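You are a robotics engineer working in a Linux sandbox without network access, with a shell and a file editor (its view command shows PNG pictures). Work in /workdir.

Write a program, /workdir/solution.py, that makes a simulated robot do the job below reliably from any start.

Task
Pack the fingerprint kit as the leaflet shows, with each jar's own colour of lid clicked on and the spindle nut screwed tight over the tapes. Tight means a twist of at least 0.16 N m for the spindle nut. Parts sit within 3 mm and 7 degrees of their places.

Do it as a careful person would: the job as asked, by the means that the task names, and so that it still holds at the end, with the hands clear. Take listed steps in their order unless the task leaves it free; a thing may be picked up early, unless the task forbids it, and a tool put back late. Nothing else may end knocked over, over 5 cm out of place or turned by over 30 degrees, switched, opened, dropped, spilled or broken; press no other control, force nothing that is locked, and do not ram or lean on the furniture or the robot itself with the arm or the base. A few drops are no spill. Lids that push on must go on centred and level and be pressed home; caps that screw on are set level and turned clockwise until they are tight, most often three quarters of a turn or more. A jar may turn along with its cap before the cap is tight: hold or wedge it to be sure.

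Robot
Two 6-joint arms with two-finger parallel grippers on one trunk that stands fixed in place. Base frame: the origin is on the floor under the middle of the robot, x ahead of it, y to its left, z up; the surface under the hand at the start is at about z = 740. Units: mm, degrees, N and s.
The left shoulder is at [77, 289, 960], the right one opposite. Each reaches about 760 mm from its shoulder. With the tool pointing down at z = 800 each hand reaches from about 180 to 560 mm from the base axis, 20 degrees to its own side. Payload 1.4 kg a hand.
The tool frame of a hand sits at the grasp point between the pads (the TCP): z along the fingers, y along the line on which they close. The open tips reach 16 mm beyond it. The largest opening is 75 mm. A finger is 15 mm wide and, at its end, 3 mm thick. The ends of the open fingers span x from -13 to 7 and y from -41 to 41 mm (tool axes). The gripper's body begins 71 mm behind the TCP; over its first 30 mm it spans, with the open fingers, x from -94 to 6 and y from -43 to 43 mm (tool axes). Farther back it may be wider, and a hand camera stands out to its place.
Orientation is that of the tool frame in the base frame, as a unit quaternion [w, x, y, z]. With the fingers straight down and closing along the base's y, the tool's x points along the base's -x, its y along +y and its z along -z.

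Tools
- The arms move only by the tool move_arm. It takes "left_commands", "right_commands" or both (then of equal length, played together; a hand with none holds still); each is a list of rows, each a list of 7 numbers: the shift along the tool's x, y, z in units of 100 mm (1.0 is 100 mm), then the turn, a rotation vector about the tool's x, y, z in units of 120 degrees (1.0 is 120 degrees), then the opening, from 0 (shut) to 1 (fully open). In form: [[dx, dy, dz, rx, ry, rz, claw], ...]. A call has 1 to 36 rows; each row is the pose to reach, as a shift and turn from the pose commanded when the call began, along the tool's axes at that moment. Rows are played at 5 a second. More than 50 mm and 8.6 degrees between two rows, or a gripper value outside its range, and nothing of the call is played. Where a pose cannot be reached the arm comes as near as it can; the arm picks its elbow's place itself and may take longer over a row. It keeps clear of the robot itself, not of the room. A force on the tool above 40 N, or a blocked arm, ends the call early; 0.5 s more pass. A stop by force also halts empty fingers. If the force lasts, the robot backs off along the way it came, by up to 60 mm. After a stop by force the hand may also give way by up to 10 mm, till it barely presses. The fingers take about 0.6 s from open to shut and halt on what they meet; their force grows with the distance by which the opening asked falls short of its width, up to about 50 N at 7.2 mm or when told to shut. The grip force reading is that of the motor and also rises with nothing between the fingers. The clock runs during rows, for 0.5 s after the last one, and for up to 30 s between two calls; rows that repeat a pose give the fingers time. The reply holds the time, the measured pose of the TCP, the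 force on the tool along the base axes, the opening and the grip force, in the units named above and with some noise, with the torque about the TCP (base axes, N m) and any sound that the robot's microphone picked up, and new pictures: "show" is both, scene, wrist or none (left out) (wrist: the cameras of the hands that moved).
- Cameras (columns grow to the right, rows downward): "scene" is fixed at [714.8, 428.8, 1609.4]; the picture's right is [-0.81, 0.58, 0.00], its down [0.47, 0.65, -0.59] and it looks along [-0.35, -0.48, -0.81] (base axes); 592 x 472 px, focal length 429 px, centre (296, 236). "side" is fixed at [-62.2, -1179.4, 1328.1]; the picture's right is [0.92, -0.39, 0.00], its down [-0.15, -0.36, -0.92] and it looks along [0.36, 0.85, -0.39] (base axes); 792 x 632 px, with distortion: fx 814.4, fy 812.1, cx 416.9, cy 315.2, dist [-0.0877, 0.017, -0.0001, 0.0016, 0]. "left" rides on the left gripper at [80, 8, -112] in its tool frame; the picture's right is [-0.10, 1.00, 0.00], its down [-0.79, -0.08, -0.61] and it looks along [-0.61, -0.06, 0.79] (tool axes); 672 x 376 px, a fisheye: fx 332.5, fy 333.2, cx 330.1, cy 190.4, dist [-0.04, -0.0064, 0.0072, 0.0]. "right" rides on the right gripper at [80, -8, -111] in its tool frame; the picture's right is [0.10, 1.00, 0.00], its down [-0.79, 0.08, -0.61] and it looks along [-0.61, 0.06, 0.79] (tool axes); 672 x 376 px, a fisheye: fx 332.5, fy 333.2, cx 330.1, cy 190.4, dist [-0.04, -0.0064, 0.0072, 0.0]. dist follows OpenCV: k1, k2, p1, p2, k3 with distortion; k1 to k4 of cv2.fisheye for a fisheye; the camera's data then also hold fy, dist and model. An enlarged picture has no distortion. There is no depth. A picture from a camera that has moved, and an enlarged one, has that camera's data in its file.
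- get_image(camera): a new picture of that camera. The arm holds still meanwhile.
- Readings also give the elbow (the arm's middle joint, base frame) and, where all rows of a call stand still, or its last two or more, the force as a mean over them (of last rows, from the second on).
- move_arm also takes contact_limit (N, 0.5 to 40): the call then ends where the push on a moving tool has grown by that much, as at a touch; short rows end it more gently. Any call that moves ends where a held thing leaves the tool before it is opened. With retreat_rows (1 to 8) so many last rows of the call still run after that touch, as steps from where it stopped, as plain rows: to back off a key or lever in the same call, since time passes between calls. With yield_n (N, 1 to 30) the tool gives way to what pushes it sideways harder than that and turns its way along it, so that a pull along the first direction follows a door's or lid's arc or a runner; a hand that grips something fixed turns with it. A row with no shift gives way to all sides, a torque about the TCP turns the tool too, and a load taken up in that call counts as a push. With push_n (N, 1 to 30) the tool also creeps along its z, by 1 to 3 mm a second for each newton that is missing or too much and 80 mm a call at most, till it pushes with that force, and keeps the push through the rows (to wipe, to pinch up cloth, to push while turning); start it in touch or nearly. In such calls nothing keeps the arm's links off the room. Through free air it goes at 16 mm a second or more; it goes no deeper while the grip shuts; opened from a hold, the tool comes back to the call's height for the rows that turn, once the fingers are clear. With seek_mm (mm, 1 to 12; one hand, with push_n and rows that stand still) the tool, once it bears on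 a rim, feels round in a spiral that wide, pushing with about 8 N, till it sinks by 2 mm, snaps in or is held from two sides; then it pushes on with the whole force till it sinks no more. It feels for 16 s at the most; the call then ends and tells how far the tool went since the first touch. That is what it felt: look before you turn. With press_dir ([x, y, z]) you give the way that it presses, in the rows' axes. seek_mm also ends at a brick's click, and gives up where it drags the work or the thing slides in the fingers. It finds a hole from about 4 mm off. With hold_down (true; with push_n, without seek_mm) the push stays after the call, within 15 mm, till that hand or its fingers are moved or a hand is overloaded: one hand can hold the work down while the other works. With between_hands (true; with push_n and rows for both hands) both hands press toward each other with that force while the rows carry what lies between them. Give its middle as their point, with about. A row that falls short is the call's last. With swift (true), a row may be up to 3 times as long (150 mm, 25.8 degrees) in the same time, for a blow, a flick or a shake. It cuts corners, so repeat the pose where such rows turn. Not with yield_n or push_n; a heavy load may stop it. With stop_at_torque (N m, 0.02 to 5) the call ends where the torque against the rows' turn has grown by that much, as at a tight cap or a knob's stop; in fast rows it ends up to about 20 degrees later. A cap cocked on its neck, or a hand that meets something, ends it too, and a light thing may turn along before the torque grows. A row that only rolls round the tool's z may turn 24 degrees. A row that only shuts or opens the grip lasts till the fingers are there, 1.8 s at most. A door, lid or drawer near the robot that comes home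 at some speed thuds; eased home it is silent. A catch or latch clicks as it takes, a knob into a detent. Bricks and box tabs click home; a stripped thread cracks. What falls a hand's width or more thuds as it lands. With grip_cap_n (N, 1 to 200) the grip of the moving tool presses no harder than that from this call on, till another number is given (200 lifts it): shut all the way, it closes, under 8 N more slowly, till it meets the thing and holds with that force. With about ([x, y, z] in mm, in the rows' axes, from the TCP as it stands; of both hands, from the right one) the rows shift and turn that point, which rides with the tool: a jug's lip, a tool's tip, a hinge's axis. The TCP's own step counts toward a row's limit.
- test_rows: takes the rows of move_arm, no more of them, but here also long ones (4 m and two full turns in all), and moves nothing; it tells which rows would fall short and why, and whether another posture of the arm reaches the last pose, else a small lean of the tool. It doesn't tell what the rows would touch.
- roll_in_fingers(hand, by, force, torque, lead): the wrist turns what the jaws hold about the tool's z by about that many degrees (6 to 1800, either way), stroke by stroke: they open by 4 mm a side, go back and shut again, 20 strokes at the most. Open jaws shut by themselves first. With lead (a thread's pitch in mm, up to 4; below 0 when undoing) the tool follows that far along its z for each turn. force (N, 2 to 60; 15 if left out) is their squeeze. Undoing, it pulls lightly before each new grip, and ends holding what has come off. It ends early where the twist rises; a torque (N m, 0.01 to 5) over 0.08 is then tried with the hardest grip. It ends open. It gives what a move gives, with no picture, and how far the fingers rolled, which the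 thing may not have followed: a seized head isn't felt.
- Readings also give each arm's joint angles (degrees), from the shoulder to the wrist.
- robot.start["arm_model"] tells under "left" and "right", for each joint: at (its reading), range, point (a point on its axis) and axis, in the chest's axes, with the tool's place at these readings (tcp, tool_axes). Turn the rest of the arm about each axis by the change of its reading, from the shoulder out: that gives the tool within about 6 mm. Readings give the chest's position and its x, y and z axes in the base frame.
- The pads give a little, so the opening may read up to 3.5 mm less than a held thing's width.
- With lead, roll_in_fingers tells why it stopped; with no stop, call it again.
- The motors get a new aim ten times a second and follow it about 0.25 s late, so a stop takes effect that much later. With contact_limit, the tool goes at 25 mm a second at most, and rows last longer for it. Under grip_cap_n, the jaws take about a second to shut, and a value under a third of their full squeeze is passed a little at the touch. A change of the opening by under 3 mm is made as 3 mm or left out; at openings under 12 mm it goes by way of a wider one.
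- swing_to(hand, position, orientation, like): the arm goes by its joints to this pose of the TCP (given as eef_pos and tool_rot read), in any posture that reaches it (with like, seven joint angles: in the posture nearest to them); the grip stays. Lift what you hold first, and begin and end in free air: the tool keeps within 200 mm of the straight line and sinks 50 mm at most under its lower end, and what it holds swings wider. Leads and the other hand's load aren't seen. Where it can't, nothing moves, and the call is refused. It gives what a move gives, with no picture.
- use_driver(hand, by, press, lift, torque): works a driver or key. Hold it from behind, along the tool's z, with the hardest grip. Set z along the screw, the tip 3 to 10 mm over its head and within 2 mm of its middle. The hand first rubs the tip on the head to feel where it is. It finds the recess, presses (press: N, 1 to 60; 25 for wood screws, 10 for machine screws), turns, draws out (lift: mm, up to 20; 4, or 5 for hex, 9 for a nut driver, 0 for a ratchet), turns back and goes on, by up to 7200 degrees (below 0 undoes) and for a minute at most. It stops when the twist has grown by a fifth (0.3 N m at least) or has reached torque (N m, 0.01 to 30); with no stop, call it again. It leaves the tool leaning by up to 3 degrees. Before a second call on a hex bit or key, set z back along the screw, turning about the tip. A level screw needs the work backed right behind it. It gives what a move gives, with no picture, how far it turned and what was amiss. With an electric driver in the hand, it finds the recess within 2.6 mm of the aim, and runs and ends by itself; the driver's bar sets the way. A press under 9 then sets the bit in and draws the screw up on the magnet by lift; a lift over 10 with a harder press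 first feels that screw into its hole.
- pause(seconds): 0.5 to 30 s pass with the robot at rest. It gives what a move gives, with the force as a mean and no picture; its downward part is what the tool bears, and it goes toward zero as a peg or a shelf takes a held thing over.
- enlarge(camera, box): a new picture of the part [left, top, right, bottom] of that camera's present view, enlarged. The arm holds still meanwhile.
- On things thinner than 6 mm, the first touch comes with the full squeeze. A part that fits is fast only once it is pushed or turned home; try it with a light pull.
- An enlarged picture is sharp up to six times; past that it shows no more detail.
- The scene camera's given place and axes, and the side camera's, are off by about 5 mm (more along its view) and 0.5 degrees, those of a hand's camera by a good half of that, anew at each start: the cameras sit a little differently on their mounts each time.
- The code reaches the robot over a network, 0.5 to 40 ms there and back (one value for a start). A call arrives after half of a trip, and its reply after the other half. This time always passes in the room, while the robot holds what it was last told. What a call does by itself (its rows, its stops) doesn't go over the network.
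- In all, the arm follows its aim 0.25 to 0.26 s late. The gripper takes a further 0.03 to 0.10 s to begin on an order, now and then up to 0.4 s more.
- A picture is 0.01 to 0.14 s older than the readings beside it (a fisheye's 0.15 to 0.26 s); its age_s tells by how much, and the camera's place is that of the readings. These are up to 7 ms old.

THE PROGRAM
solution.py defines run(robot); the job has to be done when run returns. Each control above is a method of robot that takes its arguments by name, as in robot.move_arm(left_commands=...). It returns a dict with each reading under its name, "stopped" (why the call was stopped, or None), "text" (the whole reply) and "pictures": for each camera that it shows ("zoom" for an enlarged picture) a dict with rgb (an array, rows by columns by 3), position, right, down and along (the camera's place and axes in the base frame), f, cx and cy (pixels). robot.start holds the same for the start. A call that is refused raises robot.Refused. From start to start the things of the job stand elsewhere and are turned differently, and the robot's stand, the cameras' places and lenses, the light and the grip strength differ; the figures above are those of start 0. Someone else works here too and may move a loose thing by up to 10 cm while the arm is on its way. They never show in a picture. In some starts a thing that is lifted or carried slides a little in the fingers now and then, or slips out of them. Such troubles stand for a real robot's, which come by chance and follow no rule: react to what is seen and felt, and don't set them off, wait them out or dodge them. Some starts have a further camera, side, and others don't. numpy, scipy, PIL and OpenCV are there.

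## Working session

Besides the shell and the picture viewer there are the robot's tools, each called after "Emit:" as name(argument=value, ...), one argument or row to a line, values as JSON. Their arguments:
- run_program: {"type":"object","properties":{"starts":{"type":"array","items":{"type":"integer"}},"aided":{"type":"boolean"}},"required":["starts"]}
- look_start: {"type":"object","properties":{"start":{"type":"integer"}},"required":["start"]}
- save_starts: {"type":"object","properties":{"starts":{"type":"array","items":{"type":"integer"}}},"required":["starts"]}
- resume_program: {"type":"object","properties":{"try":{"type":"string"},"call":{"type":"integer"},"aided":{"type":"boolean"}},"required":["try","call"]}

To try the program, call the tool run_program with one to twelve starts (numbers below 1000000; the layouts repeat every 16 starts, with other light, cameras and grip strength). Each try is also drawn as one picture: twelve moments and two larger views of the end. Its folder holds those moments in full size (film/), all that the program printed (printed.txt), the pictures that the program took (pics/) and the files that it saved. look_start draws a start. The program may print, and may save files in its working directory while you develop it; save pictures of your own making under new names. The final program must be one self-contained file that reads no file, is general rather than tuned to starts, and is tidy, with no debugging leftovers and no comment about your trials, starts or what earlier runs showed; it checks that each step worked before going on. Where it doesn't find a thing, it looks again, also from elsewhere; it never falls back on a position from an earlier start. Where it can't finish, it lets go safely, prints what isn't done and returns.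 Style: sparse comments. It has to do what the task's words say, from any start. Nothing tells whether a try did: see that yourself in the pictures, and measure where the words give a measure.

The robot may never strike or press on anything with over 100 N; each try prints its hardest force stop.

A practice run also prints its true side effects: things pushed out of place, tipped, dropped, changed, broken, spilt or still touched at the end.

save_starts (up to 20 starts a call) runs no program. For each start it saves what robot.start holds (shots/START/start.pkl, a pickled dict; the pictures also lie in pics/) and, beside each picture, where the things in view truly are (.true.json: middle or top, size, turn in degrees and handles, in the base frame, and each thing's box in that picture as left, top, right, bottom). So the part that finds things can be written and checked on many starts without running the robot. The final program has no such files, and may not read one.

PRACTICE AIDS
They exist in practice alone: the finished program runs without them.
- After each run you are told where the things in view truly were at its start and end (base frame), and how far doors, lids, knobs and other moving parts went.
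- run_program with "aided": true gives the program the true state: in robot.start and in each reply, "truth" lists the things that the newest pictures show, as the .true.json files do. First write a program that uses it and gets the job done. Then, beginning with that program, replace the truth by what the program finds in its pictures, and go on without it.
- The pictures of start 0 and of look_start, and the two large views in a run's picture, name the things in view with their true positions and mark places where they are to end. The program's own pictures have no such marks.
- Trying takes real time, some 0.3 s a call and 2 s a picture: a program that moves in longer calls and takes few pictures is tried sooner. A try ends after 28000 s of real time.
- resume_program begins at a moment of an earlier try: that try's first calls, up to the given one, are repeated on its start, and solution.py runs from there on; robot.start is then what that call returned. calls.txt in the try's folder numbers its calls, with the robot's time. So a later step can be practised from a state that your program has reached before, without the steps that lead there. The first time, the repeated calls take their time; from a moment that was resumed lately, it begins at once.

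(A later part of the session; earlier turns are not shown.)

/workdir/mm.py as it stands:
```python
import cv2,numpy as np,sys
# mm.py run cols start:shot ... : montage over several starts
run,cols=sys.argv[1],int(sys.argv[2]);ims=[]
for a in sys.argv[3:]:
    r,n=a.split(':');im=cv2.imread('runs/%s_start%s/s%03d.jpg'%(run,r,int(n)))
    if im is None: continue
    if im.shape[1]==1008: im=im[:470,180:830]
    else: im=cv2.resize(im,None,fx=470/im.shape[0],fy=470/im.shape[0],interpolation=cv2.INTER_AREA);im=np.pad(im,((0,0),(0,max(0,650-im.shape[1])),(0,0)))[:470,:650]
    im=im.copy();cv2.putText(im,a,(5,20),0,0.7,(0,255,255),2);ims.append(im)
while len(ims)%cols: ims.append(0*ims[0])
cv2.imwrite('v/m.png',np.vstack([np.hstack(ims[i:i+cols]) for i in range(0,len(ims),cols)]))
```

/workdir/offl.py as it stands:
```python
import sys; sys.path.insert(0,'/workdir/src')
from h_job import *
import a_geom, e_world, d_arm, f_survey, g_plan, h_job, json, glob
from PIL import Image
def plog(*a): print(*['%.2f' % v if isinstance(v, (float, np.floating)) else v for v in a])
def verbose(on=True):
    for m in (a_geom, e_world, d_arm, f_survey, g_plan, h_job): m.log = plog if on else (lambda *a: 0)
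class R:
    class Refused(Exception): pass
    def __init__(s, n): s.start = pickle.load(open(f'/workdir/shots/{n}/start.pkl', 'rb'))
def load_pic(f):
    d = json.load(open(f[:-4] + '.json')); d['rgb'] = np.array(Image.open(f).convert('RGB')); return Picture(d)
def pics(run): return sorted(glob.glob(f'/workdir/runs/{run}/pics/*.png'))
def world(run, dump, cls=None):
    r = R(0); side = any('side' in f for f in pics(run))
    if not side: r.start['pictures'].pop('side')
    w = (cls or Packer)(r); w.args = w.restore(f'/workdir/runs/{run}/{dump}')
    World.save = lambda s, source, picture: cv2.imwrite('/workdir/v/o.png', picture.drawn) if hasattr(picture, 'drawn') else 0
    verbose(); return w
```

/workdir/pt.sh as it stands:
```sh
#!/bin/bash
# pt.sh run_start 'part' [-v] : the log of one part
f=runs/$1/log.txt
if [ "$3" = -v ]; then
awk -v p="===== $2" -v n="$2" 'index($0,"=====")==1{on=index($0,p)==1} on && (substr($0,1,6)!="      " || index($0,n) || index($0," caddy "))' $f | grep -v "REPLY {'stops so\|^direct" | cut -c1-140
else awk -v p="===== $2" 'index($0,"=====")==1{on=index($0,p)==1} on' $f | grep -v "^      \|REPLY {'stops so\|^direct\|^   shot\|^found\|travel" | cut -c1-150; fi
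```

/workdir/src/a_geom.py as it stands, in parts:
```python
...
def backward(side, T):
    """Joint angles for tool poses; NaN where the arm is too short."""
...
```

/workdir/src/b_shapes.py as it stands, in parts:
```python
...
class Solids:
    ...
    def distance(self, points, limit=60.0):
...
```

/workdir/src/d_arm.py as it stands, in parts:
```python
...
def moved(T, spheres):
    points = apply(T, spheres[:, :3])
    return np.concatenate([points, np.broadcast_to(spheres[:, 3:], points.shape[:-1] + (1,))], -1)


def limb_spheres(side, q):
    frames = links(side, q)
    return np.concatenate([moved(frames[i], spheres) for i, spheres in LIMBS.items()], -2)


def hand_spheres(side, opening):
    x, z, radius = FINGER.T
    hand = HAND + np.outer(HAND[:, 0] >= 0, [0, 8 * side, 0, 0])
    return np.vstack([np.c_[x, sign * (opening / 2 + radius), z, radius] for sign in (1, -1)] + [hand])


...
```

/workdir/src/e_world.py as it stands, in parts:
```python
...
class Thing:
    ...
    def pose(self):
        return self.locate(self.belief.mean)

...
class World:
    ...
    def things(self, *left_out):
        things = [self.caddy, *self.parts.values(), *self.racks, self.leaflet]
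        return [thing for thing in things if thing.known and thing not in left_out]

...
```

```bash
cd /workdir
./pt.sh 032_start114 'upper tape' | head -24;  ./pt.sh 032_start117 'red lid' -v | grep -v '^      \|   shot' | head -14; ./pt.sh 032_start115 'torch' -v | grep -v '^      [sl]\|   shot' | head -16;  ./pt.sh 032_start116 'loupe' -v | grep -v '^      \|   shot' | head -24
```

```text
===== upper tape 188.56
plan upper tape 6.85 right Grip(width=54, tips=5, heading=None) pitch 30.00 heading 0.00 site None q [-6.26 65.96 53.11 24.08 86.96 -7.95]
    lower [-1.66 -1.4   0.96] dq [ 0.21  2.07  1.44 -3.02  0.    0.  ] err [ 0.02  1.04 -2.    1.27  0.08  0.02]
    lower [-1.47 -0.87 -0.27] dq [ 0.19  3.38  0.37 -3.43  0.    0.  ] err [ 0.06  0.98 -2.18  1.51  0.05  0.04]
    lower [-3.96 -0.37 -0.2 ] dq [ 0.1   1.02 -1.21  0.13  0.    0.  ] err [ 0.08  0.7  -1.5   0.19  0.06 -0.01]
    lower [-2.98 -0.44 -1.44] dq [ 0.08  0.69  0.41 -1.2   0.    0.  ] err [ 0.07  0.45 -1.18  0.49  0.03  0.  ]
    lower [ 0.05 -0.46  2.  ] dq [ 0.07  0.84 -0.04 -0.47  0.    0.  ] err [-0.    0.16 -0.28  0.24 -0.08  0.03]
  off [-1.02 -0.37 -1.71  0.49 -0.08  0.32]
  gripped 53.20
  in hand [-1.23 -0.03 -1.75  0.31  0.4   0.51] 53.20
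  bring 1 2.38 8.86 [ 12.13  30.08 105.38   8.12  91.37  -0.26]
  align [-1.31 -0.03 62.8 ] 0.32 +- [0.22 0.09 0.17 0.12 0.14 0.7 ] force [-7.3 -1.2 -2.4]
    lower [-2.81 -0.57 -1.66] dq [-0.15  1.64  3.54 -5.49  0.    0.  ] err [-0.05 -0.15  0.03 -0.51  0.05  0.14]
  align [-0.19 -2.94 37.29] 0.71 +- [0.2  0.08 0.13 0.11 0.14 0.7 ] force [0.5 0.3 1.3]
    lower [-2.35 -0.73 -1.57] dq [-0.08  0.83  1.1  -2.63  0.    0.  ] err [ 0.04 -0.23  0.25 -0.8  -0.01  0.16]
    lower [-1.4  -0.63  0.75] dq [ 0.1   0.55  0.96 -1.71  0.    0.  ] err [-0.09 -0.27  0.5  -0.89 -0.07 -0.08]
    lower [-0.22 -0.04 -0.12] dq [ 0.02  0.2   1.32 -1.78  0.    0.  ] err [-0.02 -0.62  0.83 -0.89  0.   -0.03]
  entered [-0.13 -1.16 16.33] 18 force [ 1.7 -0.3  1.7]
  align [ 0.74 -0.83 16.16] 0.56 +- [0.26 0.09 0.15 0.16 0.17 0.81] force [ 1.7 -0.3  1.7]
    REPLY {'stopped': 'stopped in row 8 (right hand): the force on the tool passed its limit at 40 N (the readings are from after the stop); the comma
  down [ 0.04  1.75 -0.3 ] force [5.  1.3 0.6]
  seated True False [ 0.4   1.43 -0.16] 0.15 caddy [480.18 -84.48 773.93]
===== red lid 58.16
plan red lid 14.96 left Grip(width=44.8, tips=2.5, heading=None) pitch 40.00 heading 0.00 site None q [ 6.89 57.06 78.83  6.76 95.06  5.33]
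  travel right [ 205.82 -402.27 1045.48] via 845.30 800.00 short 6.36
  travel left [619.39 239.94 800.73] via 1100.73 360.00 short -4.02
    REPLY {'stopped': 'stopped in row 21 (left hand): the force on the tool passed its limit at 58 N (the readings are from after the stop);
FAILURE red lid the arm was stopped on its way
  travel left [ 206.14  408.45 1055.41] via 906.55 800.00 short 16.54
plan red lid 14.89 left Grip(width=44.8, tips=2.5, heading=None) pitch 40.00 heading 0.00 site None q [ 7.15 57.18 78.59  6.93 94.95  5.34]
  travel left [619.95 239.89 800.78] via 1100.78 360.00 short -3.98
    REPLY {'stopped': 'stopped in row 21 (left hand): the force on the tool passed its limit at 49 N (the readings are from after the stop);
FAILURE red lid the arm was stopped on its way
  travel left [ 206.58  409.56 1055.48] via 905.42 800.00 short 16.47
plan red lid 14.96 left Grip(width=44.8, tips=2.5, heading=None) pitch 40.00 heading 0.00 site None q [ 6.86 57.21 78.57  6.97 94.96  5.42]
  travel left [620.17 239.94 800.77] via 1100.77 360.00 short -3.97
===== torch 82.92
plan torch 0.23 right Grip(width=28.8, tips=64, heading=None) pitch -5.00 heading -12.00 site None q [-0.92 53.25 64.76 67.14 91.16  8.32]
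  travel right [ 471.58 -306.8   872.3 ] via 872.30 800.00 short 3.39
      right caddy ok share 0.87 n 136 of 156 sur 0.87 [-0.21 -0.09  0.04 -0.07  0.02 -0.07]
      right torch ok share 0.72 n 86 of 119 sur 5.76 [-0.69  0.08 -0.75  0.1   0.1  -0.15]
      right torch ok share 0.75 n 89 of 119 sur 0.32 [-1.16 -0.05  0.03 -0.01  0.01 -0.  ]
    lower [ 0.72  0.54 -0.57] dq [-0.15  0.28  4.29 -4.25  0.    0.  ] err [-0.08 -0.11  0.07  0.33 -0.02  0.04]
      right caddy ok share 0.84 n 117 of 138 sur 2.69 [-0.2   1.33  0.2   0.22  0.03 -0.04]
      right torch ok share 0.78 n 94 of 121 sur 1.64 [ 0.17 -0.08  0.15 -0.01 -0.    0.02]
      right torch ok share 0.78 n 94 of 121 sur 0.38 [ 0.25 -0.08  0.04 -0.    0.01 -0.  ]
    lower [0.98 0.06 0.49] dq [-0.04  1.72  3.94 -5.8   0.    0.  ] err [-0.05  0.11 -0.08  0.18 -0.01 -0.  ]
  off [-0.84  0.24 -0.57 -0.04 -0.28 -0.47]
  gripped 28.10
      right caddy ok share 0.82 n 107 of 131 sur 1.83 [-0.42 -0.97  0.24 -0.15  0.05  0.05]
      right torch NO share 0.37 n 39 of 106 sur 2.41 [ 1.45  0.7   0.59  0.56  0.36 -0.04]
      right torch NO share 0.43 n 43 of 106 sur 3.64 [ 2.23  0.67 -4.52  0.26 -3.72  0.02]
===== loupe 125.17
plan loupe 2.52 right Grip(width=35, tips=29, heading=None) pitch 10.00 heading -60.00 site None q [-33.82  12.84 139.39  21.53  94.83  29.2
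  travel right [ 255.07 -429.76  830.66] via 830.66 800.00 short 10.25
    lower [  3.16   2.1  -22.07] dq [ 2.04  0.03 -1.92  1.76  2.33  0.  ] err [ 0.8  -5.14 -0.79  4.92  2.12 -0.29]
    lower [ -0.94   5.36 -24.52] dq [ 0.88 -0.41  1.38 -1.9   2.04  0.  ] err [ 0.53 -4.64 -2.53  7.09  2.04 -0.31]
    lower [ -6.18   9.6  -24.01] dq [ 0.73 -2.84  0.31  2.91  2.21  0.  ] err [ 0.56 -4.77 -2.2   5.03  2.09 -0.  ]
    lower [  7.39   0.1  -17.81] dq [ 0.72 -2.71 -0.1   3.29  2.12  0.  ] err [ 0.49 -4.47 -0.15  4.94  1.96  0.01]
    lower [ -4.48   8.06 -22.21] dq [ 0.55 -2.64  0.04  3.07  1.99  0.  ] err [ 0.59 -4.48 -1.84  4.79  2.05 -0.06]
  off [12.5  -0.04 20.27 -1.1   2.21  0.46]
  gripped 36.90
  in hand [  6.49 -10.56  29.63  -2.92  -1.39   0.34] 36.70
FAILURE loupe its place is out of reach
FAILURE loupe its place is out of reach
  bring 1 13.58 -60.34 [-33.95  19.63 140.54  16.68  93.19  29.65]
  travel right [ 249.78 -420.53  782.84] via 807.84 800.00 short 2.00
    REPLY {'stopped': 'stopped in row 2 (right hand): the force on the tool passed its limit at 50 N (the readings are from after the stop);
plan loupe 2.52 right Grip(width=35, tips=29, heading=None) pitch 10.00 heading -58.90 site None q [-33.22  10.99 141.8   21.02  94.76  28.5
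  travel right [ 247.21 -422.5   830.67] via 830.94 800.00 short 2.00
    lower [-5.98  4.12 -5.76] dq [-0.5   3.18  1.87 -5.36  0.    0.  ] err [ 0.06 -1.02 -0.66  0.09 -0.05 -0.01]
    lower [-5.63  3.26 -5.46] dq [-0.3   3.79  1.54 -6.98  0.    0.  ] err [ 0.08 -1.01 -0.66  0.4   0.03  0.08]
    lower [-4.83  4.84 -4.06] dq [-1.2   2.2   1.68 -3.3   0.    0.  ] err [-0.36 -0.75 -0.7   0.15 -0.22 -0.28]
    lower [-4.67  4.21 -3.55] dq [-0.05  2.44  1.58 -3.26  0.    0.  ] err [-0.05 -0.58 -0.74  0.19  0.18 -0.02]
    lower [-1.23  6.81 -3.13] dq [ 0.04  2.11  2.33 -3.91  0.    0.  ] err [-1.44 -0.7  -0.45  0.12 -0.03  0.06]
  off [ 6.75  2.48  1.95  0.12  0.83 -0.96]
```

```bash
cd /workdir; grep -n -A3 "passed its limit at 58" runs/032_start117/log.txt | cut -c1-600; grep -B3 "passed its limit at 58" runs/032_start117/log.txt | grep shot; ls runs/032_start117/d*.pkl | head -14 | tr '\n' ' '; grep -n "FAILURE red lid" -B12 runs/032_start117/log.txt | grep "shot" | tail -2
```

```text
581:    REPLY {'stopped': 'stopped in row 21 (left hand): the force on the tool passed its limit at 58 N (the readings are from after the stop); the commanded pose is now the measured one', 'stops so far': '1, the hardest at 58 N', 'stopped in row 21 (left hand)': 'the force on the tool passed its limit at 58 N (the readings are from after the stop); the commanded pose is now the measured one'} ['stops so far: 1, the hardest at 58 N', 'stopped in row 21 (left hand): the force on the tool passed its limit at 58 N (the readings are from after the stop); the commanded pose is now the measured one
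582-FAILURE red lid the arm was stopped on its way
583-    REPLY {'stops so far': '1, the hardest at 58 N'} ['stops so far: 1, the hardest at 58 N']
584-    REPLY {'stops so far': '1, the hardest at 58 N'} ['stops so far: 1, the hardest at 58 N']
runs/032_start117/d044.pkl runs/032_start117/d053.pkl runs/032_start117/d060.pkl runs/032_start117/d067.pkl runs/032_start117/d077.pkl runs/032_start117/d106.pkl runs/032_start117/d135.pkl runs/032_start117/d138.pkl runs/032_start117/d142.pkl runs/032_start117/d144.pkl runs/032_start117/d175.pkl runs/032_start117/d206.pkl runs/032_start117/d237.pkl runs/032_start117/d268.pkl 574-   shot 77 t 317.00
920-   shot 106 t 406.60
```

```bash
cd /workdir; cat > t17.py <<'E'
import offl
from offl import *
w=offl.world('032_start117','d077.pkl')
a=w.arms[0];print(a.q,a.pose[:3,3],a.force,a.torque,w.args)
sp=np.vstack([moved(a.pose,hand_spheres(1,a.width)),limb_spheres(1,backward(1,a.pose))])
for t in w.things():
    g=Solids([(t.pose,t.shape.solids)]).distance(sp[:,:3],200)-sp[:,3]
    if g.min()<80: print(t.name,t.pose[:3,3],g.min(),sp[g.argmin()])
print(w.leaflet.pose)
E
python3 t17.py; ls runs/032_start117/film; grep -n "" runs/032_start117/calls.txt | awk '$2>316 && $2<335'
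```

```text
[ 6.84 46.5  75.58 22.89 94.64  5.22] [606.64 242.84 847.54] [-1.1  0.5  5.4] [-0.07  1.05  0.05] ()
caddy [551.84  -0.23 774.01] 71.56503713556512 [611.52 212.44 833.     1.5 ]
red lid [626.84 239.94 739.9 ] 77.12215822658932 [611.52 212.44 833.     1.5 ]
outer brush [446.47 242.85 748.22] -7.616310470958435 [469.11 250.93 886.69  18.  ]
inner brush [507.26 328.44 746.04] 57.22317672233574 [469.11 250.93 886.69  18.  ]
wand [477.95 283.97 745.92] 29.62293765259308 [469.11 250.93 886.69  18.  ]
[[  0.87  -0.03   0.5  686.91]
 [  0.02   1.     0.02 -97.83]
 [ -0.5   -0.     0.87 745.32]
 [  0.     0.     0.     1.  ]]
00_0s.png
01_91s.png
02_265s.png
03_475s.png
04_818s.png
05_1056s.png
06_1526s.png
07_2034s.png
08_2378s.png
09_2633s.png
10_2969s.png
11_3266s.png
171:171 317.0 s move_arm
172:172 317.0 s get_image
173:173 321.8 s move_arm
174:174 327.7 s move_arm
175:175 328.5 s swing_to
176:176 329.8 s move_arm
177:177 332.2 s move_arm
```

```bash
cd /workdir; ./pt.sh 032_start115 'torch' -v | grep -v '^      [sl]\|caddy' | sed -n 14,44p; python3 mm.py 032 3 115:141 115:142 115:143 115:149 115:150 115:151
```

```text
      right torch NO share 0.37 n 39 of 106 sur 2.41 [ 1.45  0.7   0.59  0.56  0.36 -0.04]
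      right torch NO share 0.43 n 43 of 106 sur 3.64 [ 2.23  0.67 -4.52  0.26 -3.72  0.02]
      right torch ok share 0.53 n 33 of 106 sur 4.68 [ 39.24  -5.29 -14.48  -3.87 -23.49   0.02]
   shot 142 t 752.90
  in hand [ 37.12  -5.13 -13.79  -3.92 -23.25  -0.25] 27.80
  bring 1 2.02 -45.25 [18.17 52.06 68.1  74.85 66.51 57.84]
  travel right [405.15 -87.41 900.94] via 1099.49 360.00 short -41.51
FAILURE torch the way there is blocked
   shot 143 t 757.60
  bring 1 2.02 -45.25 [18.1  52.2  68.11 74.77 66.52 57.83]
  travel right [405.15 -87.41 900.94] via 1100.94 360.00 short -40.79
FAILURE torch the way there is blocked
   shot 144 t 759.50
  bring 1 1.96 -77.56 [-14.6   53.91  68.14  73.39  67.36  57.61]
  travel right [ 469.69 -310.45  867.07] via 892.07 360.00 short 2.00
      right torch NO share 0.36 n 22 of 59 sur 2.99 [-0.64  0.95  0.02  0.5   0.1  -0.01]
      right torch ok share 0.56 n 27 of 59 sur 2.33 [-4.34  0.97  0.57  0.31  0.68 -0.01]
      right torch ok share 0.65 n 66 of 59 sur 2.89 [-31.13   8.42   3.16   5.24  18.44  -0.09]
   shot 145 t 765.60
      right torch ok share 0.64 n 64 of 101 sur 0.84 [-0.44 -0.12  0.33 -0.09  0.22  0.01]
      right torch ok share 0.81 n 79 of 101 sur 3.75 [-6.15 -0.99  2.7  -0.73  3.47 -0.02]
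      right torch ok share 0.55 n 59 of 101 sur 3.21 [-8.48 -1.57 -5.51 -1.86  7.11 -0.15]
   shot 146 t 770.30
      right torch NO share 0.23 n 26 of 115 sur 1.35 [-0.67 -1.24 -0.8  -0.04 -0.65 -0.03]
      right torch ok share 0.62 n 53 of 115 sur 3.35 [  2.76  -1.6  -20.37   0.93  -5.45  -0.03]
   shot 147 t 776.20
plan torch 0.21 right Grip(width=28.8, tips=64, heading=None) pitch -5.00 heading -18.02 site None q [-1.95 52.5  66.27 66.39 90.69 13.62]
  travel right [ 470.33 -309.37  872.31] via 872.31 800.00 short 10.86
      right torch NO share 0.13 n 15 of 119 sur 1.19 [-1.79  0.33 -0.59  0.06  0.11  0.03]
      right torch ok share 0.76 n 90 of 119 sur 2.32 [-11.89  -0.01   0.18  -0.07  -0.03  -0.02]
   shot 148 t 780.20
```

View /workdir/v/m.png

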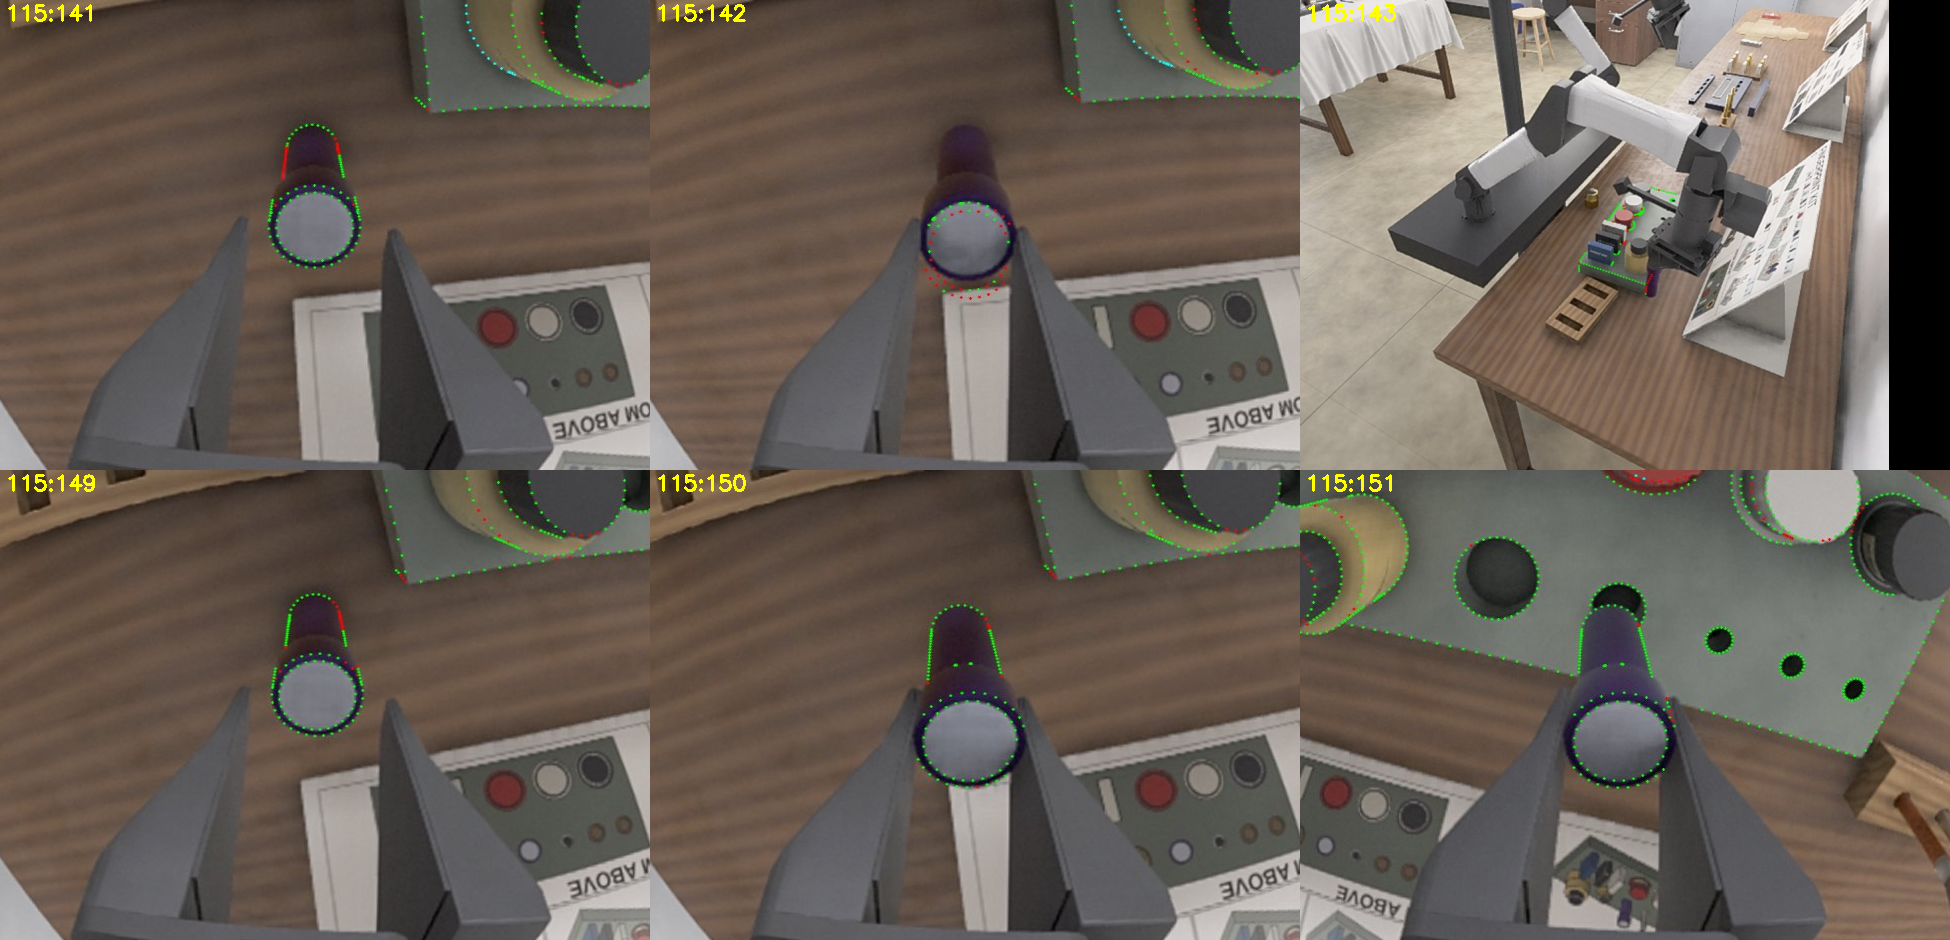

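```bash
cd /workdir; for a in "112:red jar" "113:lower tape" "113:upper tape" "116:black jar" "113:loupe"; do s=${a%%:*}; p=${a##*:}; echo "## $a"; ./pt.sh 032_start$s "$p" -v | grep -B9 FAILURE | grep -v "^      [ls][ec][ef].* caddy\|travel\|lower \[" | tail -6; grep -A400 "FAILURE $p" runs/032_start$s/log.txt | grep "^found\|^lost\|^caddy" | head -3;  grep "^found $p" runs/032_start$s/log.txt | head -1; done
```

```text
## 112:red jar
===== red jar 44.95
plan red jar 8.30 left Grip(width=42, tips=25, heading=None) pitch 15.00 heading -12.00 site None q [ 2.75 56.65 65.41 44.66 88.24 -6.45]
      left red jar NO share 0.06 n 11 of 174 sur 1.61 [-0.13  1.18  0.48  0.03  0.01 -0.02]
      left red jar NO share 0.05 n 9 of 174 sur 0.24 [ 0.43  1.1   0.03  0.   -0.01 -0.  ]
   shot 50 t 180.50
FAILURE red jar it is not where it was seen
found red jar 0.87 [589.07 222.92] 0.00
found red jar 0.75 [556.58 273.46] 0.00
## 113:lower tape
      right caddy ok share 0.84 n 76 of 87 sur 1.91 [ 0.6   2.68  0.24  0.31 -0.07 -0.11]
      right lower tape ok share 0.70 n 105 of 150 sur 2.52 [ 0.68  1.3  -1.21  0.15 -0.04  0.06]
      right lower tape ok share 0.71 n 106 of 150 sur 1.80 [ 0.69  1.32 -1.18  0.18 -0.17  0.17]
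   shot 145 t 466.90
  colour -0.05
FAILURE lower tape it is not where it was seen
found lower tape 0.57 [ 289.5  -234.11] 0.00
found lower tape 0.61 [ 289.5 -237.5] 0.00
## 113:upper tape
      right caddy ok share 0.79 n 173 of 219 sur 2.78 [ 0.82 -1.06  1.16 -0.14  0.08  0.22]
      right caddy ok share 0.81 n 180 of 219 sur 0.92 [ 0.89 -1.58  1.22 -0.22  0.17  0.31]
      right upper tape NO share 0.19 n 28 of 150 sur 0.85 [-0.49  0.08 -0.28  0.03  0.04 -0.08]
      right upper tape NO share 0.19 n 28 of 150 sur 1.94 [ 5.99 -6.66 -0.55  0.09  0.04 -0.02]
   shot 182 t 586.60
FAILURE upper tape it is not where it was seen
found upper tape 0.49 [ 556.46 -360.07] 0.00
found upper tape 0.51 [ 514.5 -282.5] 0.00
## 116:black jar
   shot 35 t 91.40
plan black jar 7.83 right Grip(width=42, tips=25, heading=None) pitch -5.00 heading 60.00 site None q [ 52.04  37.25 104.07  46.18  89.34  -
      right caddy ok share 0.95 n 342 of 360 sur 1.69 [-0.35 -0.61  0.69 -0.2  -0.05 -0.09]
      right black jar NO share 0.03 n 6 of 173 sur 0.82 [ 3.11  2.66  0.01 -0.    0.   -0.  ]
   shot 36 t 109.30
FAILURE black jar it is not where it was seen
found black jar 0.75 [ 226.88 -129.26] 0.00
found black jar 0.73 [247.38 -56.25] 0.00
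## 113:loupe
   shot 252 t 999.60
      side caddy NO share 0.32 n 53 of 167 sur 0.24 [ 0. -0.  0. -0. -0.  0.]
      side loupe NO share 0.24 n 12 of 51 sur 0.48 [-0.01  0.06 -0.02  0.06  0.01 -0.01]
   shot 253 t 999.60
  watched [ 1.87  0.03 14.74]
FAILURE loupe the caddy is not where it was seen
found loupe 0.53 [ 465.08 -154.5 ] 0.00
```

```bash
cd /workdir && wc -l src/*.py && ls
```

```text
  202 src/a_geom.py
  163 src/b_shapes.py
  167 src/c1_track.py
   99 src/c2_detect.py
  221 src/d_arm.py
  211 src/e_world.py
  135 src/f_survey.py
  160 src/g_plan.py
  302 src/h_job.py
 1660 total
base.py
cal1.pkl
cal2.py
cal3.py
cam.py
det0.pkl
det8.pkl
drift.py
ed.py
exp.py
exp_a.py
exp_cal.py
exp_nut.py
exp_nut2.py
exp_nut3.py
exp_nut4.py
exp_res.py
exp_servo.py
fingerG.npy
fitprof.py
lay.py
lg.sh
log.txt
mk.sh
mm.py
mont.py
off.py
offl.py
old
pics
pt.sh
rim.py
runs
sh.py
shots
slips.py
solution.py
src
st.py
start0
surv.py
t.py
t10.py
t11.py
t12.py
t13.py
t14.py
t15.py
t16.py
t17.py
t18.py
t19.py
t2.py
t3.py
t4.py
t5.py
t6.py
t7.py
t8.py
t9.py
v
```

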